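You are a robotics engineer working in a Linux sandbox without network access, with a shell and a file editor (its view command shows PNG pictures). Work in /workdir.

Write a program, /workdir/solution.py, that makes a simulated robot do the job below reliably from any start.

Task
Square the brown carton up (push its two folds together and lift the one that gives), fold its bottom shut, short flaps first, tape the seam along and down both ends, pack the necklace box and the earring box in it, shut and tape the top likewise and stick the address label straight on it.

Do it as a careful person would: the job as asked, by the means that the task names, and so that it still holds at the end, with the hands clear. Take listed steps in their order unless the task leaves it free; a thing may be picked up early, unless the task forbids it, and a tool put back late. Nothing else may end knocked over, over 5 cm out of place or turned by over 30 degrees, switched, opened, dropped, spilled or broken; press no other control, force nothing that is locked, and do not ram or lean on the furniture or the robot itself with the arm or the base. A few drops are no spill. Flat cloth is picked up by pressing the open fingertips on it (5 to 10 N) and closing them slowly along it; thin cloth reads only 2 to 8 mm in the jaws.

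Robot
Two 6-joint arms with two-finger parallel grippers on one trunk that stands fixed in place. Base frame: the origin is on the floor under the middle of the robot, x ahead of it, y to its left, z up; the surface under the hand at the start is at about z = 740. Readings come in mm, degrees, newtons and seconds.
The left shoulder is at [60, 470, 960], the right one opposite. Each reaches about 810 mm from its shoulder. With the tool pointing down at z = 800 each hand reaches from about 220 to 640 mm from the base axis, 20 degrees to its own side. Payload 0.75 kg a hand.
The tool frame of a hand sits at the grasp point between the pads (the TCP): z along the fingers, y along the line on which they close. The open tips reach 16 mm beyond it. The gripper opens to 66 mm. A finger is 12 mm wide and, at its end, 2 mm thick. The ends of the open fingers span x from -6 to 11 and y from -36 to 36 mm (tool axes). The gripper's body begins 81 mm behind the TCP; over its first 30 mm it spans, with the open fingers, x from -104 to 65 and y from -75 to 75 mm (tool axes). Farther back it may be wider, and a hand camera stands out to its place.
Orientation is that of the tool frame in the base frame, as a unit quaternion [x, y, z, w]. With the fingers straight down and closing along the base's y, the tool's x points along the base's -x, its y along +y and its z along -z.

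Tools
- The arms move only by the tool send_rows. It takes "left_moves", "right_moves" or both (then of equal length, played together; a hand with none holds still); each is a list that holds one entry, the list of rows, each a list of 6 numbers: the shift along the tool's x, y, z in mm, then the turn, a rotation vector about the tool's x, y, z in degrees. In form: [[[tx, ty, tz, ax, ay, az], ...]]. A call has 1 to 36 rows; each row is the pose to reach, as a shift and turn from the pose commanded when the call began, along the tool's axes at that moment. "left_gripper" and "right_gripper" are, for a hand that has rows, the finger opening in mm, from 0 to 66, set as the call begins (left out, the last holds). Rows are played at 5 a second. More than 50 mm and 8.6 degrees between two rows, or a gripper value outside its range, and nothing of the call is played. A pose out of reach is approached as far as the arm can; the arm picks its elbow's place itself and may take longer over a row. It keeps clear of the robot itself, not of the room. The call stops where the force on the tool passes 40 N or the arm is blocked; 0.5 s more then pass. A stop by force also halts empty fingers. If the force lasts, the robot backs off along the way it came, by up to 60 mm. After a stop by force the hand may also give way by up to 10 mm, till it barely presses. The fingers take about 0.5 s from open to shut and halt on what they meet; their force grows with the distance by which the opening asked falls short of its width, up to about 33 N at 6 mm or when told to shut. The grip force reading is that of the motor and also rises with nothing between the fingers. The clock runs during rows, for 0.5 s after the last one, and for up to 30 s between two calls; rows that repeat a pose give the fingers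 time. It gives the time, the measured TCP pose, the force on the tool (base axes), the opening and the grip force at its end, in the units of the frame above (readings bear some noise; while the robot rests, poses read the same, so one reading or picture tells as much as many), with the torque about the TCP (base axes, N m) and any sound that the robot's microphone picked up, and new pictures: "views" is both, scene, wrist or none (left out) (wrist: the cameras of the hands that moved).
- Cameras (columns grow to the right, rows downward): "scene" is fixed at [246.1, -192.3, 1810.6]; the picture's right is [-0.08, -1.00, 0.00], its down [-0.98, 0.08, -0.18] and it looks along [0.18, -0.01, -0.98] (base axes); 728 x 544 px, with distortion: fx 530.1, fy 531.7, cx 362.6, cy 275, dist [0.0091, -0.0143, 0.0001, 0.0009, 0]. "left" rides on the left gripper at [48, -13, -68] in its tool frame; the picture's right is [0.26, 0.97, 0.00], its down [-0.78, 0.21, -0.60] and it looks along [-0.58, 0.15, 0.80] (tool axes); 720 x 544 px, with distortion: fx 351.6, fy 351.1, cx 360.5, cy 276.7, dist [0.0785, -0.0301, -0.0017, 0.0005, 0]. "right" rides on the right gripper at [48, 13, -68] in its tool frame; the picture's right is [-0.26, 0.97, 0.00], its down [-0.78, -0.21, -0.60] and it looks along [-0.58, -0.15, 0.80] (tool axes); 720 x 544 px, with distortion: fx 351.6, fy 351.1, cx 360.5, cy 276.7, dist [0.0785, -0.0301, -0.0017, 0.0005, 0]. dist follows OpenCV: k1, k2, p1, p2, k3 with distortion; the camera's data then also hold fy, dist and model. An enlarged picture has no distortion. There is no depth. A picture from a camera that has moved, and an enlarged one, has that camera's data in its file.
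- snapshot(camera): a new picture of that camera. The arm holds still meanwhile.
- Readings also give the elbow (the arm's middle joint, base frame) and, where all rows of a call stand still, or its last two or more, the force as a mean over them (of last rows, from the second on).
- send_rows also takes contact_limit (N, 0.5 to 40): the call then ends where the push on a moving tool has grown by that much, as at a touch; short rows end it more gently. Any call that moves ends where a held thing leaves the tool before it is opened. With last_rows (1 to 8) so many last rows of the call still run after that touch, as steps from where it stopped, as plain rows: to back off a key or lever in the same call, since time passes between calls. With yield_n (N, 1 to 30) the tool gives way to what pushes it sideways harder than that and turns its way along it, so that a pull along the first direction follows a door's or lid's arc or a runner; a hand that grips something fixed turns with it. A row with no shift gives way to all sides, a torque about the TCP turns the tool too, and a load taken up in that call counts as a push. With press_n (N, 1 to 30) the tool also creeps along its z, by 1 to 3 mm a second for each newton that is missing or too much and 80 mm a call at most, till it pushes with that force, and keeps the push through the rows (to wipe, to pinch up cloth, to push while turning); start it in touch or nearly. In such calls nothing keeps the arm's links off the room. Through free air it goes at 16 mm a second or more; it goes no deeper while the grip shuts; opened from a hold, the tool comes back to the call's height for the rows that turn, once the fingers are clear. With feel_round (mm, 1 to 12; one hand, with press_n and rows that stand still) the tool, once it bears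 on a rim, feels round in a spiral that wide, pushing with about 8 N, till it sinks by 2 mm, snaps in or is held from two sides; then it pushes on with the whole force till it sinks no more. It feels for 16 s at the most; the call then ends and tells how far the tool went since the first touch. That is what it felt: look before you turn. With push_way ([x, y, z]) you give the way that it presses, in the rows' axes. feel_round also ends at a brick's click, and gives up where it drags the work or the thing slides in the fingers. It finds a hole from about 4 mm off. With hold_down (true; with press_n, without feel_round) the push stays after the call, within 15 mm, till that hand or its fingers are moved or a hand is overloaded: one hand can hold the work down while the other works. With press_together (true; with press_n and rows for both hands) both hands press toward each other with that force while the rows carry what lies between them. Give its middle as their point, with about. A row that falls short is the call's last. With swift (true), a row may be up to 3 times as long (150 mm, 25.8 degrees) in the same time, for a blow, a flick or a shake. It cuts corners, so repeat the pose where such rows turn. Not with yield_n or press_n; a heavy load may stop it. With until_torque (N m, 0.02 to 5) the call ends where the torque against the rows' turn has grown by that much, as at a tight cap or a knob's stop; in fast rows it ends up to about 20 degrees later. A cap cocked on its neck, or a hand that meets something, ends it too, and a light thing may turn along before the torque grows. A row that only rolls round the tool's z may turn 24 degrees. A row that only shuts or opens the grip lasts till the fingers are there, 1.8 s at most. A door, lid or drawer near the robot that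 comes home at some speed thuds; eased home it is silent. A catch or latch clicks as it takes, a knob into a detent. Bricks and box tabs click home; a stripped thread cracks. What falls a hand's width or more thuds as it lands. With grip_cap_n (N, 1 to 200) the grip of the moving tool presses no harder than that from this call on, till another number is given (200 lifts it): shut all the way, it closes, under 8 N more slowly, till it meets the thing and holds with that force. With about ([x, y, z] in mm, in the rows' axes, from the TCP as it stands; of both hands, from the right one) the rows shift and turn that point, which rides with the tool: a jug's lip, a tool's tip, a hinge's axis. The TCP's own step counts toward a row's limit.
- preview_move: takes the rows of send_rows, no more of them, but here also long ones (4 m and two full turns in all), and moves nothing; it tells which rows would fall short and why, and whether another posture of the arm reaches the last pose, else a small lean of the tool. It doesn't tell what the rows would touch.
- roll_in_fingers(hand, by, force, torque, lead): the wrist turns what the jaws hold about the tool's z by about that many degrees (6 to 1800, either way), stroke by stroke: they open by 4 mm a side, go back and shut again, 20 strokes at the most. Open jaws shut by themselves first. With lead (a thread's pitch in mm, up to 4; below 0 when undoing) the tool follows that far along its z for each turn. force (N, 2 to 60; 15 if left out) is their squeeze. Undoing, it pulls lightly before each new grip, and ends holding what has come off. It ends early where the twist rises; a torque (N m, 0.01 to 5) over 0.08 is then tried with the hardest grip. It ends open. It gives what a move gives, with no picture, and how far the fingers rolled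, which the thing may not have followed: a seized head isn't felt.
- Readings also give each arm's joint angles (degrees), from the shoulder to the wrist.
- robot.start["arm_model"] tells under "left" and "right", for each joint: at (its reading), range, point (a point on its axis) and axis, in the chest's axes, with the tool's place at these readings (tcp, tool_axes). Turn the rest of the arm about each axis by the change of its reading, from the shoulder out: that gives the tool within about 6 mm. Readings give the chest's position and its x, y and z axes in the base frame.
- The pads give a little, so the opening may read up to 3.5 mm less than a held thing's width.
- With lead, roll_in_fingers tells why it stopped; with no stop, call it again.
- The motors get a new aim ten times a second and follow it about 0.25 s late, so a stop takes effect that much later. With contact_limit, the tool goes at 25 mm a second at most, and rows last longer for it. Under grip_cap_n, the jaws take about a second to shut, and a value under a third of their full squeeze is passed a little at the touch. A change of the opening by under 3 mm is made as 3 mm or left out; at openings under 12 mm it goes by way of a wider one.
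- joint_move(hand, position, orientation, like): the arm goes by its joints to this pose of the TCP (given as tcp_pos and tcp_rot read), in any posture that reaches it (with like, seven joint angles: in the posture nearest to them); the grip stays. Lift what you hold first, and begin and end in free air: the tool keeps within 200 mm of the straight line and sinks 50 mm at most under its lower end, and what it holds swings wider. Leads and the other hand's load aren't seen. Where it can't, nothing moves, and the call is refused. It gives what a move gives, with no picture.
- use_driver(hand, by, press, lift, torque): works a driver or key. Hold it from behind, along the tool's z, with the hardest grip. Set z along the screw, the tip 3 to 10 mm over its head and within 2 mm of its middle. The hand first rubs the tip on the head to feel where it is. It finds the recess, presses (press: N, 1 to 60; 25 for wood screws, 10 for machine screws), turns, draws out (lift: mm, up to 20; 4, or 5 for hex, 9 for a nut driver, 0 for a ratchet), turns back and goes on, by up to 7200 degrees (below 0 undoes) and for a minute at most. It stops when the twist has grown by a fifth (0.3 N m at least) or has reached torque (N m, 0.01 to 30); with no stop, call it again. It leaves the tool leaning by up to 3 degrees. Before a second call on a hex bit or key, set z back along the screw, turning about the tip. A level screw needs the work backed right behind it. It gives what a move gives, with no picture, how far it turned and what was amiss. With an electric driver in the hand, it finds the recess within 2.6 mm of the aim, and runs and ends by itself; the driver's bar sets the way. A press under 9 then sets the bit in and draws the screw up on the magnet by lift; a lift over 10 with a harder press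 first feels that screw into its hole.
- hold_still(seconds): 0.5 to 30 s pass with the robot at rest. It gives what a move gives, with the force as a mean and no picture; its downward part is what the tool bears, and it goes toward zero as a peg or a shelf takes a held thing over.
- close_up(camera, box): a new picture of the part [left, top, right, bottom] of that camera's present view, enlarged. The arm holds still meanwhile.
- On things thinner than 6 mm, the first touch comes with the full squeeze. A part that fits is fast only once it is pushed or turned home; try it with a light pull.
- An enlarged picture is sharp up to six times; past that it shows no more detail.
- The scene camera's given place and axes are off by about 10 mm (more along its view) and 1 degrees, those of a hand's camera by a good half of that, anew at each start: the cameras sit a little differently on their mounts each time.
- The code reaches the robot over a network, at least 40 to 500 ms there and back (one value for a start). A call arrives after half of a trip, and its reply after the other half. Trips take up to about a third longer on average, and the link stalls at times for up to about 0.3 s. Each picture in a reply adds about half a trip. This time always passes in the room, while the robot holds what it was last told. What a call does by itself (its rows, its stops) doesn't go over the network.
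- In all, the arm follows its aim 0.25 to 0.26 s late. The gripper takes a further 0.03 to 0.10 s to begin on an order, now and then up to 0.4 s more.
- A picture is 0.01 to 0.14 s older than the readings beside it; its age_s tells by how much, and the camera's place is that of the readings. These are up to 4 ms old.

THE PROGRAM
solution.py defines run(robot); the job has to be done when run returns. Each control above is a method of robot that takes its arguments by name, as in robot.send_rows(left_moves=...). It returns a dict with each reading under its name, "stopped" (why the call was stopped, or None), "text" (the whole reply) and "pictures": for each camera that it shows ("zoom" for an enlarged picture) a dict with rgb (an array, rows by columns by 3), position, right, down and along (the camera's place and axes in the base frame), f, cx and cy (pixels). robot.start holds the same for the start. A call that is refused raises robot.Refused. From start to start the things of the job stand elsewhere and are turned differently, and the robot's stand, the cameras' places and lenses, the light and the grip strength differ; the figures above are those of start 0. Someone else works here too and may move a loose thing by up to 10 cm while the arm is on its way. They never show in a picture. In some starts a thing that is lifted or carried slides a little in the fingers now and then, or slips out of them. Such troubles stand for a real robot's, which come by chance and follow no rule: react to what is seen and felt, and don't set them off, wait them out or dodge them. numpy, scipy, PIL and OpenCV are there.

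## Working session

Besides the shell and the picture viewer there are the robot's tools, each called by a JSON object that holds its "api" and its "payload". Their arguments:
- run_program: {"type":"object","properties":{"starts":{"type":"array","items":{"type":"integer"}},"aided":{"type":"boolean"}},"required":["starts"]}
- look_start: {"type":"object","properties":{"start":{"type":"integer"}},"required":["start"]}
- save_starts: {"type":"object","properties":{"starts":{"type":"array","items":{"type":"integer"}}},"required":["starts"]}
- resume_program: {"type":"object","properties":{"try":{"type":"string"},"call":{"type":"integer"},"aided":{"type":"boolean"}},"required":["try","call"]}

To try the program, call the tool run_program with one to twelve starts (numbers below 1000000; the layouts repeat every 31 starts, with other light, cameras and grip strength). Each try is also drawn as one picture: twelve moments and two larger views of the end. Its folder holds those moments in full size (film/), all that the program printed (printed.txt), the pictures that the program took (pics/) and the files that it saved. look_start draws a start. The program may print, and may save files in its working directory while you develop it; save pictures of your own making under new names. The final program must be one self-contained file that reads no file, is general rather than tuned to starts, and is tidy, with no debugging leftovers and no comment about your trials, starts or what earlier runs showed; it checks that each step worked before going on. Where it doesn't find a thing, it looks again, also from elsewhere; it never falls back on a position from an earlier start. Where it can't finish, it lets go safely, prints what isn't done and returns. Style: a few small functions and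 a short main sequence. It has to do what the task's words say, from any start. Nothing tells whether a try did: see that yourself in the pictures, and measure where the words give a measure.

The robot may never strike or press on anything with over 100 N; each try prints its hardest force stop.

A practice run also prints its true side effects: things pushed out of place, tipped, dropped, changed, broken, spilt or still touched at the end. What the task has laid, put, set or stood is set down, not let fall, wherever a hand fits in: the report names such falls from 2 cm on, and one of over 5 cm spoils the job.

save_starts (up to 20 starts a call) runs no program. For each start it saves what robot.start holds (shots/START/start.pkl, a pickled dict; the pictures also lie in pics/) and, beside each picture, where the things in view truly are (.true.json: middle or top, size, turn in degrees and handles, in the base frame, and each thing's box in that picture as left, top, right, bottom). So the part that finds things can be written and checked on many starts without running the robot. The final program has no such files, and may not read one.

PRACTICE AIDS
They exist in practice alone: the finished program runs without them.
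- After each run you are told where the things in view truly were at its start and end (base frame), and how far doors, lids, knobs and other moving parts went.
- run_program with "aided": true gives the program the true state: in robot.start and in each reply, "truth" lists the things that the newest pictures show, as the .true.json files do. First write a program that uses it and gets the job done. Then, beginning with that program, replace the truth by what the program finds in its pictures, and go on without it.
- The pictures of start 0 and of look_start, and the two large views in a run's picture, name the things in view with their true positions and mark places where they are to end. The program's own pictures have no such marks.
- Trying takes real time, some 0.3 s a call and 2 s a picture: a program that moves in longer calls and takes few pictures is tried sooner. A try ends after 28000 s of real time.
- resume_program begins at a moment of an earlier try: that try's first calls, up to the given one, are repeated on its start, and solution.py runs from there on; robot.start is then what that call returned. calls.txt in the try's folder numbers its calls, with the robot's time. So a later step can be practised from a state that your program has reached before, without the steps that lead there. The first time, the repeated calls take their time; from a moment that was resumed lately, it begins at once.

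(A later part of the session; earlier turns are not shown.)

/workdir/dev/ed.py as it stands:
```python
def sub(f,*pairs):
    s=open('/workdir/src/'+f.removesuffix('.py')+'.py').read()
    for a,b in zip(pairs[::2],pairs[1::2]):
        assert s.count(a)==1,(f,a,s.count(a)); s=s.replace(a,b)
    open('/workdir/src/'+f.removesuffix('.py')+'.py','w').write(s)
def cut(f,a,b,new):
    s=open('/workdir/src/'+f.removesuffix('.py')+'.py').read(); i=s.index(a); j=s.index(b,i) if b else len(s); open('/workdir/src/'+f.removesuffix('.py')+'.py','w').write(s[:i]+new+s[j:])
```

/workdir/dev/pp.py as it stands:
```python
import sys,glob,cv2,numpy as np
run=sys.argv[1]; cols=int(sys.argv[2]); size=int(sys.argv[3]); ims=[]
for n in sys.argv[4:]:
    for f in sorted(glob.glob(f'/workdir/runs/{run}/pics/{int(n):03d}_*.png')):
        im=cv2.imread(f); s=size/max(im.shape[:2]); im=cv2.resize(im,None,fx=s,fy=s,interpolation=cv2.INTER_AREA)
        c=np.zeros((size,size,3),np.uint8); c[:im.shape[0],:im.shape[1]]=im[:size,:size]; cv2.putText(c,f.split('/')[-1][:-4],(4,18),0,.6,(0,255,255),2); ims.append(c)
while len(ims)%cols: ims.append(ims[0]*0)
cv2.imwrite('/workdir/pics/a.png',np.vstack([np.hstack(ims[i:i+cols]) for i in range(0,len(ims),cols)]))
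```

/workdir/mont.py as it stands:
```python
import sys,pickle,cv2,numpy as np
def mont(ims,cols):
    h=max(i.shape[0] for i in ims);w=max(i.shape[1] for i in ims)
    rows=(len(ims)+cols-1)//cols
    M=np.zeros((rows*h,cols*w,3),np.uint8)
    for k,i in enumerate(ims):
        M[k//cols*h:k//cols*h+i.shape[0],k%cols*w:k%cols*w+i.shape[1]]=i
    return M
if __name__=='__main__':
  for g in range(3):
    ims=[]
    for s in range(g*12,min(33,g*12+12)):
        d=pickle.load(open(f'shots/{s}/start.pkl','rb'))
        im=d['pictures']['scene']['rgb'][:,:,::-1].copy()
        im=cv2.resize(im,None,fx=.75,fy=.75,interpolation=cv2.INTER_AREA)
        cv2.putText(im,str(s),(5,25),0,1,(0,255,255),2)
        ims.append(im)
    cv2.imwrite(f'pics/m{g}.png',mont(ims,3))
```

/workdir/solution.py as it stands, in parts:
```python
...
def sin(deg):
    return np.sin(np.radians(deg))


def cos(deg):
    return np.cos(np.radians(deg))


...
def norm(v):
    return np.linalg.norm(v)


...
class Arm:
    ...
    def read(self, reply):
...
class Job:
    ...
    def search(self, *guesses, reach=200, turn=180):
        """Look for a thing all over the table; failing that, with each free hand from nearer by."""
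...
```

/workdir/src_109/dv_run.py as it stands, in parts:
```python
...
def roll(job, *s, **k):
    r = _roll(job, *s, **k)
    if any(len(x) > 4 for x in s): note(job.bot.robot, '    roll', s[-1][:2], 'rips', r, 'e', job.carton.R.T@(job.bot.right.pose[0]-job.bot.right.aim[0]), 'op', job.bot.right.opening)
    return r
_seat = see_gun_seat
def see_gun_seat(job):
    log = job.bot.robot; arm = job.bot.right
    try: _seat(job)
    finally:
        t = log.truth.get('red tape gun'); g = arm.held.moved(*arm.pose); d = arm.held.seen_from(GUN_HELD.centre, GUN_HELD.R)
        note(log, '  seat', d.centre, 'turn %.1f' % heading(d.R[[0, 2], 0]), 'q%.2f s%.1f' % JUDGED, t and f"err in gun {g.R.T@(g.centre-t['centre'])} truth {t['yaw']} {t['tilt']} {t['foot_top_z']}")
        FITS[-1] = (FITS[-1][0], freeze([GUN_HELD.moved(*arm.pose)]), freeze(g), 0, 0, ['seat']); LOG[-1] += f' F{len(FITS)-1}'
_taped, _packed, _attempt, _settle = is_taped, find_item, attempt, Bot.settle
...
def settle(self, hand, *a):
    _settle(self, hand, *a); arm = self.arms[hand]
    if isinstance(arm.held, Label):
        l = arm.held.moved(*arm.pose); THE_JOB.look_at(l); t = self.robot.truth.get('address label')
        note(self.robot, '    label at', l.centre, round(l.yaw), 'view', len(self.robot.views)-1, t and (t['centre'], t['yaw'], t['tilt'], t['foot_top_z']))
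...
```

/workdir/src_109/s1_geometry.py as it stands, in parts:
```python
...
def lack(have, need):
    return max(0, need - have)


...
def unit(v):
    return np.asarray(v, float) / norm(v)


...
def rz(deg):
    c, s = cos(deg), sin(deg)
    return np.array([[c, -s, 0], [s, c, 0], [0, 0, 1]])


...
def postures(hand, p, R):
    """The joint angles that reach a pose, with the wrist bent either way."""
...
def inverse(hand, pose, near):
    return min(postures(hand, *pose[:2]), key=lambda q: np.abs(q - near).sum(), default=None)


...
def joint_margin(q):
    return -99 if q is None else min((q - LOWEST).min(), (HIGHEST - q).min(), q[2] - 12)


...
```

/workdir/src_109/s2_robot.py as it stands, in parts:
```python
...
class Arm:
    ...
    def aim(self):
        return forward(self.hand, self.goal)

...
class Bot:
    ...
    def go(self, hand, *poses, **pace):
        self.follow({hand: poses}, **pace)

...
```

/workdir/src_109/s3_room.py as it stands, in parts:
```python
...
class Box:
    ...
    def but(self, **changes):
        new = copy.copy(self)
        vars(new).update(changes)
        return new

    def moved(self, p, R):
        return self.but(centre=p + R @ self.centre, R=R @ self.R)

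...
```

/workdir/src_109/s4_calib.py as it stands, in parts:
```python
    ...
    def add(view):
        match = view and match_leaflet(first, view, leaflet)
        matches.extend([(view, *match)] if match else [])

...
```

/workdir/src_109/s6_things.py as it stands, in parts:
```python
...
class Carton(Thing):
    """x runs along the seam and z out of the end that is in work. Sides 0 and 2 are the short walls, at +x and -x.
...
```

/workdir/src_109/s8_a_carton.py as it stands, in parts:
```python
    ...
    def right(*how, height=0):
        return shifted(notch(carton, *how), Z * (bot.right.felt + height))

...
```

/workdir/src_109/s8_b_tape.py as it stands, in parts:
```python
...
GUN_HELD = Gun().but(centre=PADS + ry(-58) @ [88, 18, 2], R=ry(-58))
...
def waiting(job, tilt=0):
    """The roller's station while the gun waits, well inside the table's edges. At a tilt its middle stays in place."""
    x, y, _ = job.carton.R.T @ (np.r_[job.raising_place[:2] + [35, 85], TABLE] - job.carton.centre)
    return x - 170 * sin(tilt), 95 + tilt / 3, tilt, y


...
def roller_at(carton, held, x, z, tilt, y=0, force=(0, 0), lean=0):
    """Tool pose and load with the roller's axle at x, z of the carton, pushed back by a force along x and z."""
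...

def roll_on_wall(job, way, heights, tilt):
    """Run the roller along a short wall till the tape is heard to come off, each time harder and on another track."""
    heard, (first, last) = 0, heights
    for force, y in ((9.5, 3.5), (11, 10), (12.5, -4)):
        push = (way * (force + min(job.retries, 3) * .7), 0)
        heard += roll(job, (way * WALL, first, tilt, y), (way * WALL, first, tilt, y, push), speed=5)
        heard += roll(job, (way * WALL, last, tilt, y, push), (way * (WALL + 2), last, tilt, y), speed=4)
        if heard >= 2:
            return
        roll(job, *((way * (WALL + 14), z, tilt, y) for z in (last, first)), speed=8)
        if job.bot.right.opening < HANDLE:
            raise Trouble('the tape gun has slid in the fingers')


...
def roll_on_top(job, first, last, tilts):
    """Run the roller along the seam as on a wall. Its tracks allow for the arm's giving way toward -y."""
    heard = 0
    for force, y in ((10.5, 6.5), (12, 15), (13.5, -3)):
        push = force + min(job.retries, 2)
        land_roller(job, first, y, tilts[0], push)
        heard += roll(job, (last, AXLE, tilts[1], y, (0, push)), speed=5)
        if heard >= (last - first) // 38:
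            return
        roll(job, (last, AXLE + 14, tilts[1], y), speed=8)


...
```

```bash
cd /workdir; cp sol_109.py solution.py; cat > /tmp/seat.py <<'EOF'
import glob,json,re,numpy as np,os
rows=[]
for d in sorted(glob.glob('/workdir/runs/1[01][0-9]_start*')+glob.glob('/workdir/runs/09[4-9]_start*')):
    if not os.path.exists(d+'/log.txt'): continue
    try: j=json.load(open(d+'/pics/000_scene.json'))
    except Exception: continue
    L=open(d+'/log.txt').read().split('\n'); out=[]; mode=None
    for i,l in enumerate(L):
        if 'TAPE_FAR' in l: mode='F'
        if 'TAPE_NEAR' in l: mode='N'
        m=re.search(r'seat \[(.*?)\] turn (\S+) q(\S+) s(\S+)',l)
        if m:
            c=np.array(m[1].split(),float); out.append((mode,c[2]+141*np.sin(np.radians(float(m[2]))),float(m[4])))
    pairs=[(a[1]-b[1],a[2]) for a,b in zip(out,out[1:]) if a[0]=='F' and b[0]=='N']
    p=np.array(j['position']); v=np.array([505,-375,1050])-p; v/=np.linalg.norm(v); ax=np.array([np.sin(np.radians(50)),np.cos(np.radians(50)),0])
    if pairs: rows.append((abs(v@ax),d.split('/')[-1],p.round(),pairs))
for r in sorted(rows,key=lambda r:r[0]): print('%.2f'%r[0],r[1],r[2].astype(int).tolist(),' '.join('%+.0f(s%.1f)'%p for p in r[3]))
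EOF
python3 /tmp/seat.py | tail -45; python3 - <<'EOF'
import glob,json
seen={}
for f in glob.glob('/workdir/runs/*/pics/000_scene.json')+glob.glob('/workdir/shots/*/pics/*scene.json'):
    s=f.split('/')[3].split('start')[-1]
    try: seen[int(s)]=[round(x) for x in json.load(open(f))['position']]
    except Exception: pass
print(len(seen),sorted((p[2],s,p) for s,p in seen.items() if p[1]<-450))
EOF
```

```text
0.06 104_start23 [261, -13, 1711] -5(s2.6) -8(s2.6)
0.06 100_start5 [90, 38, 1721] -9(s1.2) -11(s1.1)
0.06 104_start36 [230, 35, 1762] -5(s2.5) -7(s2.6)
0.06 101_start39 [237, -133, 1747] -7(s2.4) +14(s1.9) -8(s1.9)
0.08 104_start32 [192, -100, 1777] -9(s2.2) -12(s2.3)
0.08 094_start28 [226, 68, 1770] -5(s1.2) -9(s1.3)
0.08 103_start28 [226, 68, 1770] -10(s2.6)
0.08 104_start28 [226, 68, 1770] -7(s2.7) -10(s2.7)
0.08 101_start46 [218, 79, 1731] -8(s2.3) -11(s2.6)
0.08 103_start46 [218, 79, 1731] -10(s2.2) -11(s2.6)
0.09 108_start90 [140, 186, 1721] -8(s2.6) -11(s2.7)
0.10 101_start45 [136, 208, 1715] -9(s2.6) -9(s2.7)
0.10 100_start0 [246, -192, 1811] -7(s0.8) -8(s1.2)
0.11 108_start87 [279, -233, 1767] -9(s1.9) -6(s1.9)
0.11 094_start26 [278, 39, 1752] -7(s1.2) -4(s1.2)
0.11 103_start26 [278, 39, 1752] -6(s2.5) -10(s2.5)
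0.11 108_start26 [278, 39, 1752] -9(s2.6) -9(s2.6)
0.14 104_start48 [256, 109, 1753] -4(s2.5) -6(s2.6)
0.14 100_start16 [360, -350, 1723] -8(s1.1) -9(s1.2)
0.14 101_start37 [215, 168, 1726] -7(s2.5) -9(s2.5)
0.15 094_start12 [318, -310, 1706] -6(s1.2)
0.15 100_start12 [318, -310, 1706] -6(s1.2) -9(s1.2)
0.15 100_start24 [41, -87, 2050] -2(s0.9) +0(s0.9) -7(s1.2)
0.15 101_start24 [41, -87, 2050] -10(s2.0) -4(s2.0) -6(s2.0) -8(s1.9)
0.15 103_start24 [41, -87, 2050] -8(s2.1) -8(s1.9)
0.15 108_start83 [345, 3, 1725] +4(s2.5) -6(s2.7)
0.15 108_start89 [56, -112, 2064] -7(s2.1) -5(s2.1)
0.16 108_start92 [279, 105, 1734] -15(s2.5) -11(s2.6)
0.16 103_start41 [269, 119, 1714] -10(s2.2) -9(s2.6)
0.17 104_start47 [373, -393, 1708] -5(s1.6) -9(s1.6)
0.17 101_start33 [266, -281, 1728] -8(s1.7) -10(s1.6)
0.18 094_start6 [243, 198, 1725] -8(s1.2) -8(s1.2)
0.18 103_start30 [219, 228, 1688] -5(s2.5) -9(s2.6)
0.18 104_start30 [219, 228, 1688] -5(s2.3) -9(s2.5)
0.18 100_start11 [208, 354, 2092] -8(s1.3) -8(s1.3)
0.20 104_start43 [318, 110, 1713] -5(s2.4) -13(s2.6)
0.21 101_start44 [334, 98, 1696] -5(s2.5) -10(s2.6)
0.21 094_start10 [275, 196, 1701] -14(s1.2) -6(s1.2)
0.22 103_start25 [290, 212, 1778] -5(s2.4) -5(s2.5)
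0.24 108_start91 [334, 147, 1722] -6(s2.4) -9(s2.6)
0.24 104_start42 [330, 192, 1789] -9(s2.6) -11(s2.6)
0.26 104_start40 [305, 240, 1735] -5(s2.4) -6(s2.5)
0.27 100_start9 [339, 207, 1752] -3(s1.2) -9(s1.2)
0.34 100_start1 [110, -482, 2057] +7(s1.1) -1(s1.1)
0.78 110_start116 [249, -794, 1394] -17(s1.2)
92 [(1394, 116, [249, -794, 1394]), (1428, 69, [301, -666, 1428]), (1986, 66, [136, -460, 1986]), (2057, 1, [110, -482, 2057])]
```

```bash
cd /workdir; cat src/s2*.py
```

```text
# ---------------------------------------------------------------- moving and looking

class Arm:
    """An arm in true poses: its readings and commands are corrected for its offsets and footing, for sag and friction."""

    def __init__(self, hand):
        self.hand, self.command = hand, None
        self.offsets, self.bias, self.way, self.load = np.zeros((4, 6))
        self.mount, self.footing = np.zeros((2, 5))
        self.held, self.busy, self.felt = None, False, 0

    def read(self, reply):
        hand = self.hand
        self.told = np.array(reply[hand + '_tcp_pos']), Rotation.from_quat(reply[hand + '_tcp_rot']).as_matrix()
        coarse = np.delete(np.array(reply[hand + '_joint angles'], float), 2)
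        fine = inverse(hand, self.told, coarse)
        self.raw = fine if fine is not None and np.abs(fine - coarse).max() < 1 else coarse
        self.q = on_footing(hand, self.raw + self.offsets, self.footing)
        self.opening = reply[hand + '_opening']

    @property
    def pose(self):
        return forward(self.hand, self.q)

    @property
    def aim(self):
        return forward(self.hand, self.goal)

    def cargo(self):
        """What it holds, as boxes in the tool's frame."""
        return self.held.boxes() if self.held else []

    def stand(self):
        """Stop pushing against the friction in shoulder and elbow, which reads as a force on the tool."""
        self.way[1:3] = 0

    def order(self, q, load=np.zeros(6)):
        """Make q the goal and give the pose to command for it."""
        self.way = np.clip(self.way + (q - self.goal) / .15, -1, 1)
        self.goal, self.load = q, load
        if self.held:
            load = load + wrench(-Z * self.held.weight, self.aim[1] @ self.held.at(*self.held.middle))
        raw = on_footing(self.hand, q, -self.footing) - self.offsets
        return forward(self.hand, raw + joint_lag(self.hand, q, self.way, load) + self.bias)


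class Bot:
    """Both arms, the cameras and the microphone."""

    def __init__(self, robot):
        self.robot, self.sounds, self.scene_error, self.whole_views = robot, [], np.zeros(6), {}
        self.at_rest, self.fell_short = True, False
        self.arms = {hand: Arm(hand) for hand in SIDE}
        self.left, self.right = self.arms.values()
        for arm in self.arms.values():
            arm.read(robot.start)

    def call(self, control, **arguments):
        try:
            reply = getattr(self.robot, control)(**arguments)
        except self.robot.Refused as refusal:
            raise NoWay(f'{control} was refused: {refusal}') from None
        self.at_rest = control not in ('send_rows', 'joint_move')
        self.fell_short |= 'out of reach' in reply['text']
        if 'left_tcp_pos' in reply:
            for arm in self.arms.values():
                arm.read(reply)
        self.sounds += (reply.get('heard') or '').replace(',', ' ').split()
        return reply

    def jump(self, hand, q=None):
        """Go to q by the joints, or stay. Afterwards the commanded pose is known."""
        arm = self.arms[hand]
        arm.goal, arm.bias = arm.q, np.zeros(6)
        q = arm.q if q is None else q
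        p, R = arm.command = arm.order(q)
        try:
            self.call('joint_move', hand=hand, position=p.tolist(), like=np.insert(q - arm.offsets, 2, 0).tolist(),
                      orientation=Rotation.from_matrix(R).as_quat().tolist())
        except NoWay:
            arm.goal, arm.command = arm.q, arm.told

    def play(self, commands, grips=None, **options):
        """Send commanded poses, a list for each hand that moves, in rows that the robot accepts."""
        rows = {hand: [self.arms[hand].command] for hand in commands}
        for step in zip(*commands.values()):
            pairs = [(row[-1], pose) for row, pose in zip(rows.values(), step)]
            parts = 1 + int(max(max(norm(a[0] - b[0]) / 48, angle_between(a[1], b[1]) / 8.2) for a, b in pairs))
            for row, (a, b) in zip(rows.values(), pairs):
                row += [between(a, b, (k + 1) / parts) for k in range(parts)]
        for first in range(1, max(map(len, rows.values()), default=0), 36):
            arguments = {hand + '_gripper': opening for hand, opening in (grips or {}).items()}
            for hand, row in rows.items():
                (p0, R0), poses = self.arms[hand].command, row[first:first + 36]
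                arguments[hand + '_moves'] = [[[*R0.T @ (p - p0), *np.degrees(turn_between(R0, R))] for p, R in poses]]
            try:
                stop = self.call('send_rows', **arguments, **options)['stopped']
            except NoWay as refusal:
                stop = str(refusal)
            if stop:
                for hand in SIDE:
                    self.jump(hand)
                raise (Dropped if 'left the tool' in stop else Trouble)(stop.split(';')[0])
            for hand, row in rows.items():
                self.arms[hand].command = row[first:first + 36][-1]

    def follow(self, paths, speed=20, turn=5):
        """Move straight through poses, at so many mm and degrees a row. A pose's third part is its expected load."""
        last = {hand: (*self.arms[hand].aim, self.arms[hand].load, self.arms[hand].goal) for hand in paths}
        steps = {hand: [] for hand in paths}
        for stage in zip(*paths.values()):
            pairs = [(last[hand], (*pose, np.zeros(6))[:3]) for hand, pose in zip(paths, stage)]
            parts = max(max(norm(a[0] - b[0]) / speed, angle_between(a[1], b[1]) / turn, norm(a[2] - b[2]) / 2)
                        for a, b in pairs)
            for hand, (a, b) in zip(paths, pairs):
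                q = a[3]
                for t in np.linspace(0, 1, int(parts) + 2)[1:]:
                    q = inverse(hand, between(a, b, t), q)
                    if q is None or (q < LOWEST).any() or (q > HIGHEST).any():
                        raise NoWay(f'the {hand} hand does not reach {b[0].round()}')
                    steps[hand].append((q, a[2] + (b[2] - a[2]) * t))
                last[hand] = (*b, q)
        self.play({hand: [self.arms[hand].order(*step) for step in way] for hand, way in steps.items()})

    def go(self, hand, *poses, **pace):
        self.follow({hand: poses}, **pace)

    def swing(self, goals, grips=None):
        """Move each hand's joints evenly to its goal."""
        rows = 1
        for hand, q in goals.items():
            poses = [forward(hand, step) for step in np.linspace(self.arms[hand].goal, q, 13)]
            rows = max(rows, *(12 * max(norm(a[0] - b[0]) / 34, angle_between(a[1], b[1]) / 6.5)
                               for a, b in zip(poses, poses[1:])))
        ways = {hand: [*np.linspace(self.arms[hand].goal, q, int(rows) + 2)[1:], q] for hand, q in goals.items()}
        self.fell_short = False
        self.play({hand: [self.arms[hand].order(q) for q in way] for hand, way in ways.items()}, grips)
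        if self.fell_short:
            for hand, q in goals.items():
                self.jump(hand, q)

    def grip(self, hand, opening, force=200):
        arm = self.arms[hand]
        self.play({hand: [arm.command] * 2}, {hand: opening}, **({'grip_cap_n': force} if opening < arm.opening else {}))

    def wait(self, seconds):
        self.call('hold_still', seconds=seconds)

    def settle(self, hand, within=1.2):
        """In free air, take out what the joints still lack of their goal."""
        arm = self.arms[hand]
        for _ in range(3):
            miss = arm.goal - arm.q
            if norm(arm.aim[0] - arm.pose[0]) < within and np.abs(miss).max() < .6:
                return
            large = np.abs(miss) > .06
            arm.bias = arm.bias + np.where(large & (miss * arm.way > 0), miss * .9, 0)
            arm.way = np.where(large, np.sign(miss), arm.way)
            self.play({hand: [arm.order(arm.goal, arm.load)] * 2})

    def feel_table(self, hand, pose):
        """Lower a hand onto the table, which it ought to touch in the pose, and note by how much that is off."""
        arm = self.arms[hand]
        for height in np.arange(7, -25, -2.5):
            before = arm.pose[0][2]
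            self.go(hand, shifted(pose, Z * height), speed=4)
            arm.felt = arm.pose[0][2] - pose[0][2]
            if arm.felt - height > 4.5 and before - arm.pose[0][2] < 1.2:
                return self.go(hand, shifted(pose, Z * (arm.felt + 8)), speed=6)
        raise Trouble('the table is not felt')

    def view(self, camera='scene', box=None):
        """A picture, taken once the soft arms have come to rest."""
        if not self.at_rest:
            self.wait(1)
        if box is None:
            picture = self.call('snapshot', camera=camera)['pictures'][camera]
        else:
            picture = self.call('close_up', camera=camera, box=[int(v) for v in box])['pictures']['zoom']
        arm = self.arms.get(camera)
        view = View(picture, camera, arm and arm.raw)
        view.eye = view.corrected(arm.mount, arm.offsets, arm.footing) if arm else view.corrected(self.scene_error)
        view.arms = {hand: (arm.q, arm.opening) for hand, arm in self.arms.items()}
        if box is None:
            self.whole_views[camera] = view
        return view


class View:
    """A picture, freed of distortion, and its camera. The eye is the camera's true place and axes."""

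    def __init__(self, picture, camera, q):
        self.camera, self.q = camera, q
        self.K = np.array([[picture['f'], 0, picture['cx']], [0, picture.get('fy', picture['f']), picture['cy']], Z])
        self.rgb = cv2.undistort(picture['rgb'], self.K, np.array(picture.get('dist', np.zeros(5)), float))
        self.size = np.array(self.rgb.shape[1::-1])
        axes = Rotation.from_matrix(np.column_stack([picture[k] for k in ('right', 'down', 'along')])).as_matrix()
        self.eye = self.told = np.array(picture['position'], float), axes

    def corrected(self, mount, offsets=None, footing=None):
        place, axes = self.told
        if self.q is None:
            return place + mount[:3], Rotation.from_rotvec(np.radians(mount[3:])).as_matrix() @ axes
        (p0, R0), (p1, R1) = forward(self.camera, self.q), stood(self.camera, forward(self.camera, self.q + offsets), footing)
        return p1 + R1 @ (R0.T @ (place - p0) + mount[:3]), R1 @ rx(mount[3]) @ ry(mount[4]) @ R0.T @ axes

    def pixels(self, points, eye=None):
        place, axes = eye or self.eye
        seen = (np.asarray(points, float) - place) @ axes @ self.K.T
        return np.clip(seen[..., :2] / np.maximum(seen[..., 2:], 1e-3), -1e4, 1e4)

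    def rays(self, pixels, eye=None):
        return np.column_stack([pixels, np.ones(len(pixels))]) @ np.linalg.inv(self.K).T @ (eye or self.eye)[1].T

    def on_plane(self, pixels, point, normal=Z, eye=None):
        place, rays = (eye or self.eye)[0], self.rays(pixels, eye)
        return place + rays * ((point - place) @ normal / (rays @ normal))[:, None]

    def sample(self, points, image=None):
        """The picture, or a map of its size, at a grid of points in the room."""
        return cv2.remap(self.rgb if image is None else image, self.pixels(points).astype(np.float32), None, cv2.INTER_LINEAR)

    def box_round(self, points):
        uv = self.pixels(points)
        return np.r_[np.clip(uv.min(0), 0, self.size - 40), np.clip(uv.max(0), 40, self.size)]
```

{"api": "save_starts", "payload": {"starts": [1000,1001,1002,1003,1004,1005,1006,1007,1008,1009,1010,1011,1012,1013,1014,1015,1016,1017,1018,1019]}}

```text
shots/1000: start.pkl, pics/000_scene.true.json, pics/000_right.true.json, pics/000_left.true.json
shots/1001: start.pkl, pics/000_scene.true.json, pics/000_right.true.json, pics/000_left.true.json
shots/1002: start.pkl, pics/000_scene.true.json, pics/000_right.true.json, pics/000_left.true.json
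shots/1003: start.pkl, pics/000_scene.true.json, pics/000_right.true.json, pics/000_left.true.json
shots/1004: start.pkl, pics/000_scene.true.json, pics/000_right.true.json, pics/000_left.true.json
shots/1005: start.pkl, pics/000_scene.true.json, pics/000_right.true.json, pics/000_left.true.json
shots/1006: start.pkl, pics/000_scene.true.json, pics/000_right.true.json, pics/000_left.true.json
shots/1007: start.pkl, pics/000_scene.true.json, pics/000_right.true.json, pics/000_left.true.json
shots/1008: start.pkl, pics/000_scene.true.json, pics/000_right.true.json, pics/000_left.true.json
shots/1009: start.pkl, pics/000_scene.true.json, pics/000_right.true.json, pics/000_left.true.json
shots/1010: start.pkl, pics/000_scene.true.json, pics/000_right.true.json, pics/000_left.true.json
shots/1011: start.pkl, pics/000_scene.true.json, pics/000_right.true.json, pics/000_left.true.json
shots/1012: start.pkl, pics/000_scene.true.json, pics/000_right.true.json, pics/000_left.true.json
shots/1013: start.pkl, pics/000_scene.true.json, pics/000_right.true.json, pics/000_left.true.json
shots/1014: start.pkl, pics/000_scene.true.json, pics/000_right.true.json, pics/000_left.true.json
shots/1015: start.pkl, pics/000_scene.true.json, pics/000_right.true.json, pics/000_left.true.json
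shots/1016: start.pkl, pics/000_scene.true.json, pics/000_right.true.json, pics/000_left.true.json
shots/1017: start.pkl, pics/000_scene.true.json, pics/000_right.true.json, pics/000_left.true.json
shots/1018: start.pkl, pics/000_scene.true.json, pics/000_right.true.json, pics/000_left.true.json
shots/1019: start.pkl, pics/000_scene.true.json, pics/000_right.true.json, pics/000_left.true.json
```

```bash
cd /workdir; cat > /tmp/cams.py <<'EOF'
import glob,json,numpy as np
seen={}
for f in glob.glob('/workdir/runs/*/pics/000_scene.json')+glob.glob('/workdir/shots/*/pics/*scene.json'):
    s=f.split('/')[3].split('start')[-1]
    try: seen[int(s)]=[round(x) for x in json.load(open(f))['position']]
    except Exception: pass
P=np.array(list(seen.values())); print(len(seen),P.min(0),P.max(0))
print(sorted((s,p) for s,p in seen.items() if p[2]<1660 or abs(p[1])>430 or p[0]>420 or p[0]<0))
EOF
python3 /tmp/cams.py; python3 - <<'EOF'
import glob,cv2,json,numpy as np
d='/workdir/runs/109_start110'; ref=np.array(json.load(open(d+'/pics/000_scene.json'))['position']); out=[]
for f in sorted(glob.glob(d+'/pics/*zoom.png')):
    if np.linalg.norm(np.array(json.load(open(f[:-4]+'.json'))['position'])-ref)<5:
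        hsv=cv2.cvtColor(cv2.imread(f),cv2.COLOR_BGR2HSV); h,w=hsv.shape[:2]; hsv=hsv[h//4:-h//4,w//4:-w//4]
        teal=((abs(hsv[...,0]-90.)<15)&(hsv[...,1]>70)).mean()
        if teal>.01: out.append(f.split('/')[-1][:3])
print(out); import os; os.system('python3 dev/pp.py 109_start110 4 350 '+' '.join(out[-4:]))
EOF
```

```text
112 [-161 -794 1394] [ 374  964 2121]
[(1, [110, -482, 2057]), (15, [-161, 964, 2050]), (66, [136, -460, 1986]), (69, [301, -666, 1428]), (110, [-32, -217, 2048]), (116, [249, -794, 1394]), (1007, [-62, 56, 2014]), (1016, [-72, -118, 2007]), (1018, [264, -742, 1459]), (1019, [-87, 98, 2011])]
['115', '120', '152', '161', '180', '562', '570', '580', '592', '595', '619', '628', '631', '638', '646', '651', '661', '667', '677', '685', '694']
```

View /workdir/pics/a.png

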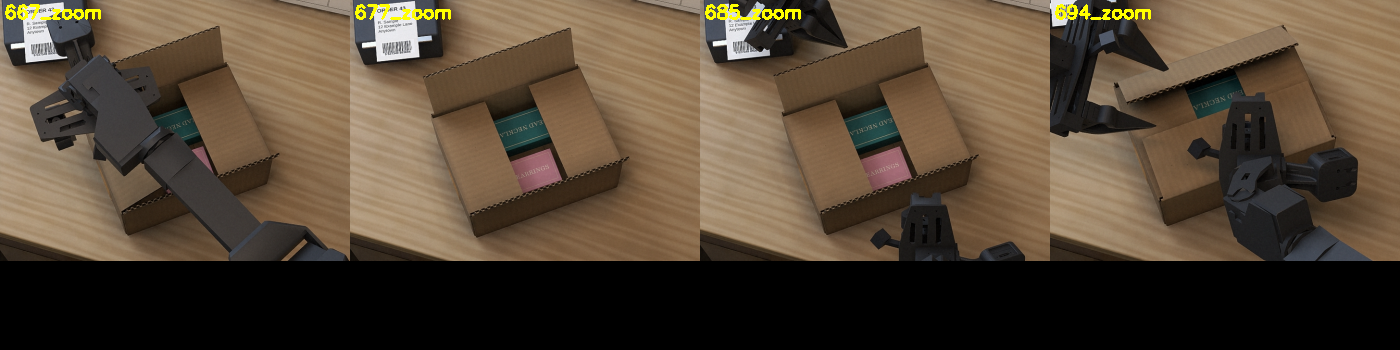

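```bash
cd /workdir; grep -n "def lack" -A3 src/s1*.py; grep -n "def overstretch" -A6 src/*.py; cat > /tmp/e2.py <<'EOF'
exec(open('/workdir/dev/ed.py').read())
sub('s8_b_tape', '''def see_gun_seat(job):
    """See, at two slants, how the gun has slid and turned in the plane between the fingers. It may be pried out of that a little."""
    arm, evidences = job.bot.right, []
    for tilt in (45, 0):
        roll(job, waiting(job, tilt), turn=3)
        job.bot.settle('right')
''', '''def across_sight(job):
    """The least spin of the waiting gun with which the scene camera looks well across the roller's axle."""
    gun = job.bot.right.held.moved(*job.bot.right.aim)
    sight = unit(gun.centre - job.bot.whole_views['scene'].eye[0])
    return min((0, -25, 25, -45, 45), key=lambda spin: lack(.42, abs(sight @ rz(spin) @ gun.R[:, 2])))


def see_gun_seat(job):
    """See, at several slants, how the gun has slid and turned in the plane between the fingers. It may be pried out of that a little."""
    arm, evidences = job.bot.right, []
    for tilt, spin in dict.fromkeys([(45, 0), (0, across_sight(job)), (0, 0)]):
        roll(job, waiting(job, tilt), turn=3)
        if spin:
            job.bot.go('right', (arm.aim[0], rz(spin) @ arm.aim[1]), turn=3)
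        job.bot.settle('right')
''',
'''def roll_on_wall(job, way, heights, tilt):''', '''def aside(job):
    """A sideways shift of the roller's tracks, for when two goes have not done it."""
    return (0, 0, -9, 9)[job.retries % 4]


def roll_on_wall(job, way, heights, tilt):''',
'''    for force, y in ((9.5, 3.5), (11, 10), (12.5, -4)):''', '''    for force, y in zip((9.5, 11, 12.5), np.add((3.5, 10, -4), aside(job))):''',
'''    for force, y in ((10.5, 6.5), (12, 15), (13.5, -3)):''', '''    for force, y in zip((10.5, 12, 13.5), np.add((6.5, 15, -3), aside(job))):''')
EOF
python3 /tmp/e2.py; cat > /tmp/t3.py <<'EOF'
exec(open('/workdir/dev/vw.py').read())
for place in ((410,-520,32),(470,-460,32),(530,-460,32),(530,-520,32),(410,-460,32)):
  for cy,cz in ((-50,866),(-58,866),(-42,866),(-50,792)):
    class J: pass
    job=J(); job.carton=Carton().but(shear=90,R=rz(cy),centre=np.array([395,-85,cz])); job.raising_place=np.array(place,float)
    p,R,_=roller_at(job.carton,GUN_HELD,*waiting(job)); q=postures('right',p,R)[0]; out=[]
    for spin in (-45,-25,25,45):
        k=q; m=99
        for s in np.linspace(0,spin,10):
            k=inverse('right',(p,rz(s)@R),k)
            if k is None: m=-99; break
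            m=min(m,joint_margin(k))
        out.append(round(m))
    gun=GUN_HELD.moved(p,R)
    print(place,cy,cz,gun.centre.round(),out,[min((0,-25,25,-45,45),key=lambda spin: lack(.42,abs(unit(gun.centre-e)@rz(spin)@gun.R[:,2]))) for e in ([249,-794,1394],[301,-666,1428],[264,-742,1459],[110,-482,2057],[-161,964,2050],[339,207,1752])])
EOF
python3 /tmp/t3.py
```

```text
49:def lack(have, need):
50-    return max(0, need - have)
51-
52-
src/s1_geometry.py:190:def overstretch(hand, pose, need):
src/s1_geometry.py-191-    """How much the elbow's bend lacks of the need. Near a straight elbow, forces read far too high."""
src/s1_geometry.py-192-    return lack(min((q[2] for q in postures(hand, *pose[:2])), default=0), need)
src/s1_geometry.py-193-
src/s1_geometry.py-194-
src/s1_geometry.py-195-def joint_margin(q):
src/s1_geometry.py-196-    return -99 if q is None else min((q - LOWEST).min(), (HIGHEST - q).min(), q[2] - 12)
(410, -520, 32) -50 866 [ 413. -397. 1103.] [40, 40, 27, 15] [-45, -25, -45, 0, 0, 0]
(410, -520, 32) -58 866 [ 419. -393. 1103.] [43, 43, 32, 20] [-25, -25, -25, 0, 0, 0]
(410, -520, 32) -42 866 [ 408. -402. 1103.] [36, 36, 22, 10] [-45, -45, -45, 0, 0, -25]
(410, -520, 32) -50 792 [ 413. -397. 1029.] [54, 54, 40, 28] [-45, -25, -25, 0, 0, 0]
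(470, -460, 32) -50 866 [ 473. -337. 1103.] [42, 42, 29, 15] [-45, -45, -45, 0, 0, 0]
(470, -460, 32) -58 866 [ 479. -333. 1103.] [41, 44, 34, 21] [-45, -45, -45, 0, 0, 0]
(470, -460, 32) -42 866 [ 468. -342. 1103.] [38, 38, 24, 9] [-45, -45, -45, 0, 0, 0]
(470, -460, 32) -50 792 [ 473. -337. 1029.] [57, 57, 43, 30] [-45, -45, -45, 0, 0, 0]
(530, -460, 32) -50 866 [ 533. -337. 1103.] [35, 35, 14, -99] [-45, -45, -45, 0, 0, 0]
(530, -460, 32) -58 866 [ 539. -333. 1103.] [34, 37, 22, -99] [-45, -45, -45, 0, 0, 0]
(530, -460, 32) -42 866 [ 528. -342. 1103.] [33, 33, -99, -99] [-45, -45, -45, 0, 0, 0]
(530, -460, 32) -50 792 [ 533. -337. 1029.] [53, 53, 39, 23] [-45, -45, -45, 0, 0, 0]
(530, -520, 32) -50 866 [ 533. -397. 1103.] [34, 34, 13, -99] [-45, -45, -45, 0, 0, 0]
(530, -520, 32) -58 866 [ 539. -393. 1103.] [38, 38, 22, -99] [-45, -45, -45, 0, 0, 0]
(530, -520, 32) -42 866 [ 528. -402. 1103.] [30, 30, -99, -99] [-45, -45, -45, 0, 0, 0]
(530, -520, 32) -50 792 [ 533. -397. 1029.] [50, 50, 35, 19] [-45, -45, -45, 0, 0, 0]
(410, -460, 32) -50 866 [ 413. -337. 1103.] [44, 44, 32, 20] [-45, -25, -45, 0, 0, 0]
(410, -460, 32) -58 866 [ 419. -333. 1103.] [41, 46, 37, 25] [-25, -25, -25, 0, 0, 0]
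(410, -460, 32) -42 866 [ 408. -342. 1103.] [40, 40, 28, 15] [-45, -45, -45, 0, 0, -25]
(410, -460, 32) -50 792 [ 413. -337. 1029.] [58, 58, 45, 34] [-45, -25, -25, 0, 0, 0]
```

```bash
cd /workdir; cat > /tmp/e3.py <<'EOF'
exec(open('/workdir/dev/ed.py').read())
sub('s8_b_tape', "min((0, -25, 25, -45, 45), key", "min((0, -25, -45), key")
EOF
python3 /tmp/e3.py; RECOVER=4 ./mkr
```

```text
(no output)
```

{"api": "run_program", "payload": {"starts": [116,69,1018], "aided": true}}

```text
start 116: the program ran to its end; ended at 1201 s after 634 calls; force stops 0; side effects: none; picture: runs/112_start116/film.png
truly, at the start (base frame, mm): brown carton middle [507.0, -187.0, 742.0], turned -67.0 degrees; necklace box middle [412.0, 1.0, 755.0], turned -97.0 degrees; brown carton inside top [466.0, -204.0, 818.0], turned -67.0 degrees; earring box middle [360.0, 125.0, 757.0], turned 144.0 degrees; address label middle [542.0, 64.0, 815.0], turned -92.0 degrees; brown carton left bottom flap middle [417.0, -192.0, 748.0], turned to 0.0 degrees (shut 90.0, open 0.0); brown carton front bottom flap middle [425.0, -221.0, 742.0], turned to 0.0 degrees (shut 90.0, open 0.0); brown carton left wall middle [495.0, -159.0, 748.0], turned to 2.0 degrees (shut 90.0, open 0.0); brown carton back bottom flap middle [483.0, -359.0, 751.0], turned to 0.0 degrees (shut 90.0, open 0.0); brown carton back wall middle [565.0, -325.0, 751.0], turned to 178.0 degrees (shut 90.0, open 0.0); brown carton right bottom flap middle [498.0, -386.0, 744.0], turned to -0.0 degrees (shut 90.0, open 0.0); brown carton left top flap middle [574.0, -126.0, 748.0], turned to 0.0 degrees (shut 90.0, open 0.0); brown carton front top flap middle [589.0, -153.0, 742.0], turned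 to 0.0 degrees (shut 90.0, open 0.0); brown carton right wall middle [576.0, -353.0, 744.0], turned to 2.0 degrees (shut 90.0, open 0.0); brown carton back top flap middle [647.0, -291.0, 751.0], turned to 0.0 degrees (shut 90.0, open 0.0); brown carton right top flap middle [655.0, -320.0, 744.0], turned to -0.0 degrees (shut 90.0, open 0.0)
truly, at the end (base frame, mm): brown carton middle [332.0, -122.0, 866.0], turned -86.0 degrees; brown carton inside top [408.0, -116.0, 911.0], turned -86.0 degrees; address label middle [542.0, 64.0, 815.0], turned -92.0 degrees; brown carton right wall middle [417.0, -224.0, 866.0], turned to 88.6 degrees (shut 90.0, open 0.0); brown carton left wall middle [400.0, -11.0, 866.0], turned to 88.6 degrees (shut 90.0, open 0.0); brown carton right top flap middle [417.0, -224.0, 782.0], turned to 0.0 degrees (shut 90.0, open 0.0); brown carton left top flap middle [400.0, -11.0, 782.0], turned to -0.0 degrees (shut 90.0, open 0.0); brown carton right bottom flap middle [415.0, -186.0, 908.0], turned to 97.8 degrees (shut 90.0, open 0.0); brown carton back bottom flap middle [447.0, -116.0, 917.0], turned to 90.6 degrees (shut 90.0, open 0.0); brown carton back wall middle [485.0, -113.0, 866.0], turned to 91.4 degrees (shut 90.0, open 0.0); brown carton front bottom flap middle [370.0, -119.0, 917.0], turned to 90.6 degrees (shut 90.0, open 0.0); brown carton back top flap middle [485.0, -113.0, 778.0], turned to 1.0 degrees (shut 90.0, open 0.0); brown carton front top flap middle [333.0, -122.0, 778.0], turned to 1.3 degrees (shut 90.0, open 0.0); label feeder middle [580.0, 63.0, 777.0], turned -92.0 degrees; red tape gun middle [568.0, -564.0, 769.0], turned 7.0 degrees; duster middle [436.0, 402.0, 760.0], its own corners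 [[422.0, 421.0, 741.0], [385.0, 330.0, 746.0], [490.0, 340.0, 741.0], [492.0, 512.0, 741.0]], 18% lying open
truly, parts that move: brown carton left bottom flap turns from 90 (shut) to 0 (open) degrees: 0 at the start, 0 to 158.5 on the way, 96.5 at the end; brown carton front bottom flap turns from 90 (shut) to 0 (open) degrees: 0 at the start, -2.3 to 90.7 on the way, 90.6 at the end; brown carton left wall turns from 90 (shut) to 0 (open) degrees: 2 at the start, 2 to 135 on the way, 88.6 at the end; brown carton back bottom flap turns from 90 (shut) to 0 (open) degrees: 0 at the start, -4.8 to 90.7 on the way, 90.6 at the end; brown carton back wall turns from 90 (shut) to 0 (open) degrees: 178 at the start, 45 to 178 on the way, 91.4 at the end; brown carton right bottom flap turns from 90 (shut) to 0 (open) degrees: -0 at the start, -0 to 161 on the way, 97.8 at the end; brown carton left top flap turns from 90 (shut) to 0 (open) degrees: 0 at the start, 0 to 0 on the way, -0 at the end; brown carton front top flap turns from 90 (shut) to 0 (open) degrees: 0 at the start, -0.1 to 8.2 on the way, 1.3 at the end
  call 466 ['clasp', 'engage', '_logged_measure', 'measure']
Trying again: the carton is not seen.
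  call 496 ['clasp', 'engage', '_logged_measure', 'measure']
Trying again: the carton is not seen.
  call 549 ['clasp', 'engage', '_logged_measure', 'measure']
Trying again: the carton is not seen.
  call 579 ['clasp', 'engage', '_logged_measure', 'measure']
Trying again: the carton is not seen.
  call 631 ['clasp', 'engage', '_logged_measure', 'measure']
FAILED 4 turn the carton over Lost('the carton is not seen')
calls 634 robot s 1199 real s 1197 cpu 137 MB 411

start 69: the program ran to its end; ended at 1854 s after 848 calls; force stops 0; side effects: none; picture: runs/112_start69/film.png
truly, at the start (base frame, mm): brown carton middle [415.0, -60.0, 742.0], turned -89.0 degrees; necklace box middle [366.0, 119.0, 755.0], turned -120.0 degrees; brown carton inside top [371.0, -61.0, 818.0], turned -89.0 degrees; earring box middle [341.0, 282.0, 757.0], turned -69.0 degrees; address label middle [501.0, 226.0, 815.0], turned -122.0 degrees; brown carton front bottom flap middle [327.0, -62.0, 742.0], turned to 0.0 degrees (shut 90.0, open 0.0); brown carton left bottom flap middle [330.0, -32.0, 748.0], turned to 0.0 degrees (shut 90.0, open 0.0); brown carton back bottom flap middle [330.0, -212.0, 751.0], turned to 0.0 degrees (shut 90.0, open 0.0); brown carton left wall middle [415.0, -30.0, 748.0], turned to 2.0 degrees (shut 90.0, open 0.0); brown carton back wall middle [419.0, -210.0, 751.0], turned to 178.0 degrees (shut 90.0, open 0.0); brown carton right bottom flap middle [335.0, -242.0, 744.0], turned to -0.0 degrees (shut 90.0, open 0.0); brown carton right wall middle [420.0, -240.0, 744.0], turned to 2.0 degrees (shut 90.0, open 0.0); brown carton left top flap middle [500.0, -28.0, 748.0], turned to 0.0 degrees (shut 90.0, open 0.0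); brown carton front top flap middle [504.0, -58.0, 742.0], turned to 0.0 degrees (shut 90.0, open 0.0); brown carton back top flap middle [508.0, -208.0, 751.0], turned to 0.0 degrees (shut 90.0, open 0.0); label feeder middle [533.0, 206.0, 777.0], turned -122.0 degrees
truly, at the end (base frame, mm): brown carton middle [466.0, 9.0, 792.0], turned -53.0 degrees; address label middle [432.0, -17.0, 845.0], turned -142.0 degrees
truly, parts that move: brown carton front bottom flap turns from 90 (shut) to 0 (open) degrees: 0 at the start, -2.3 to 90.7 on the way, 90 at the end; brown carton left bottom flap turns from 90 (shut) to 0 (open) degrees: 0 at the start, 0 to 162.5 on the way, 89.7 at the end; brown carton back bottom flap turns from 90 (shut) to 0 (open) degrees: 0 at the start, -3.9 to 90.7 on the way, 89.9 at the end; brown carton left wall turns from 90 (shut) to 0 (open) degrees: 2 at the start, 2 to 135 on the way, 88.3 at the end; brown carton back wall turns from 90 (shut) to 0 (open) degrees: 178 at the start, 45 to 178 on the way, 91.7 at the end; brown carton right bottom flap turns from 90 (shut) to 0 (open) degrees: -0 at the start, -0 to 163.6 on the way, 89.7 at the end; brown carton right wall turns from 90 (shut) to 0 (open) degrees: 2 at the start, 2 to 135 on the way, 88.3 at the end; brown carton left top flap turns from 90 (shut) to 0 (open) degrees: 0 at the start, 0 to 162.4 on the way, 98.8 at the end
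  STOP 531s call 264 stopped in row 2 (right hand): the held thing left the tool; the commanded pose is now the
  STOP 572s call 281 stopped in row 1 (right hand): the held thing left the tool; the commanded pose is now the
  STOP 1404s call 634 stopped in row 2 (right hand): the held thing left the tool; the commanded pose is now the
ALL STEPS RAN
calls 848 robot s 1850 real s 2008 cpu 214 MB 498

start 1018: the program ran to its end; ended at 1974 s after 985 calls; force stops 0; side effects: none; picture: runs/112_start1018/film.png
truly, at the start (base frame, mm): brown carton middle [424.0, -93.0, 742.0], turned -71.0 degrees; necklace box middle [471.0, 117.0, 755.0], turned -5.0 degrees; brown carton inside top [382.0, -108.0, 818.0], turned -71.0 degrees; earring box middle [377.0, 137.0, 757.0], turned -53.0 degrees; address label middle [573.0, 122.0, 815.0], turned -76.0 degrees; brown carton left bottom flap middle [334.0, -93.0, 748.0], turned to 0.0 degrees (shut 90.0, open 0.0); brown carton front bottom flap middle [340.0, -123.0, 742.0], turned to 0.0 degrees (shut 90.0, open 0.0); brown carton left wall middle [414.0, -65.0, 748.0], turned to 2.0 degrees (shut 90.0, open 0.0); brown carton back bottom flap middle [389.0, -264.0, 751.0], turned to 0.0 degrees (shut 90.0, open 0.0); brown carton back wall middle [473.0, -235.0, 751.0], turned to 178.0 degrees (shut 90.0, open 0.0); brown carton right bottom flap middle [403.0, -291.0, 744.0], turned to -0.0 degrees (shut 90.0, open 0.0); brown carton left top flap middle [495.0, -37.0, 748.0], turned to 0.0 degrees (shut 90.0, open 0.0); brown carton right wall middle [483.0, -264.0, 744.0], turned to 2.0 degrees (shut 90.0, open 0.0); brown carton front top flap middle [508.0, -64.0, 742.0], turned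 to 0.0 degrees (shut 90.0, open 0.0); brown carton back top flap middle [557.0, -206.0, 751.0], turned to 0.0 degrees (shut 90.0, open 0.0); brown carton right top flap middle [563.0, -236.0, 744.0], turned to -0.0 degrees (shut 90.0, open 0.0)
truly, at the end (base frame, mm): brown carton middle [448.0, 4.0, 792.0], turned -53.0 degrees; address label middle [573.0, 122.0, 815.0], turned -76.0 degrees; brown carton right wall middle [452.0, -129.0, 792.0], turned to 88.4 degrees (shut 90.0, open 0.0); brown carton left wall middle [323.0, 41.0, 792.0], turned to 88.4 degrees (shut 90.0, open 0.0); brown carton right top flap middle [429.0, -100.0, 837.0], turned to 93.4 degrees (shut 90.0, open 0.0); brown carton left top flap middle [347.0, 11.0, 834.0], turned to 98.3 degrees (shut 90.0, open 0.0); brown carton right bottom flap middle [429.0, -99.0, 745.0], turned to 89.7 degrees (shut 90.0, open 0.0); brown carton back top flap middle [358.0, -69.0, 843.0], turned to 90.4 degrees (shut 90.0, open 0.0); brown carton front top flap middle [418.0, -19.0, 843.0], turned to 90.6 degrees (shut 90.0, open 0.0); brown carton front bottom flap middle [418.0, -19.0, 742.0], turned to 90.0 degrees (shut 90.0, open 0.0); brown carton back bottom flap middle [358.0, -69.0, 742.0], turned to 90.0 degrees (shut 90.0, open 0.0); brown carton back wall middle [328.0, -92.0, 792.0], turned to 91.6 degrees (shut 90.0, open 0.0); label feeder middle [609.0, 131.0, 777.0], turned -76.0 degrees; carton leaflet middle [816.0, -213.0, 873.0], turned -87.0 degrees; duster middle [436.0, 402.0, 760.0], its own corners [[422.0, 421.0, 741.0], [385.0, 330.0, 746.0], [490.0, 340.0, 741.0], [492.0, 512.0, 741.0]], 18% lying open; red tape gun middle [555.0, -558.0, 769.0], turned 7.0 degrees
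truly, parts that move: brown carton left bottom flap turns from 90 (shut) to 0 (open) degrees: 0 at the start, 0 to 160.2 on the way, 89.7 at the end; brown carton front bottom flap turns from 90 (shut) to 0 (open) degrees: 0 at the start, -2.2 to 90.6 on the way, 90 at the end; brown carton left wall turns from 90 (shut) to 0 (open) degrees: 2 at the start, 2 to 135 on the way, 88.4 at the end; brown carton back bottom flap turns from 90 (shut) to 0 (open) degrees: 0 at the start, -3.2 to 90.5 on the way, 90 at the end; brown carton back wall turns from 90 (shut) to 0 (open) degrees: 178 at the start, 45 to 178 on the way, 91.6 at the end; brown carton right bottom flap turns from 90 (shut) to 0 (open) degrees: -0 at the start, -0 to 162.1 on the way, 89.7 at the end; brown carton left top flap turns from 90 (shut) to 0 (open) degrees: 0 at the start, 0 to 161.5 on the way, 98.3 at the end; brown carton right wall turns from 90 (shut) to 0 (open) degrees: 2 at the start, 2 to 135 on the way, 88.4 at the end
  STOP 536s call 293 stopped in row 2 (right hand): the held thing left the tool; the commanded pose is now the
  STOP 574s call 310 stopped in row 2 (right hand): the held thing left the tool; the commanded pose is now the
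  call 489 ['slide_shut', 'move', 'clasp', 'engage']
Trying again: the carton does not keep still.
  STOP 1427s call 713 stopped in row 2 (right hand): the held thing left the tool; the commanded pose is now the
  call 878 ['clasp', 'engage', '_logged_measure', 'measure']
Trying again: the carton is not seen.
  call 904 ['clasp', 'engage', '_logged_measure', 'measure']
Trying again: the carton is not seen.
  call 930 ['clasp', 'engage', '_logged_measure', 'measure']
Trying again: the carton is not seen.
  call 956 ['clasp', 'engage', '_logged_measure', 'measure']
Trying again: the carton is not seen.
  call 982 ['clasp', 'engage', '_logged_measure', 'measure']
FAILED 8 stick the label on Lost('the carton is not seen')
calls 985 robot s 1971 real s 2084 cpu 246 MB 493
```

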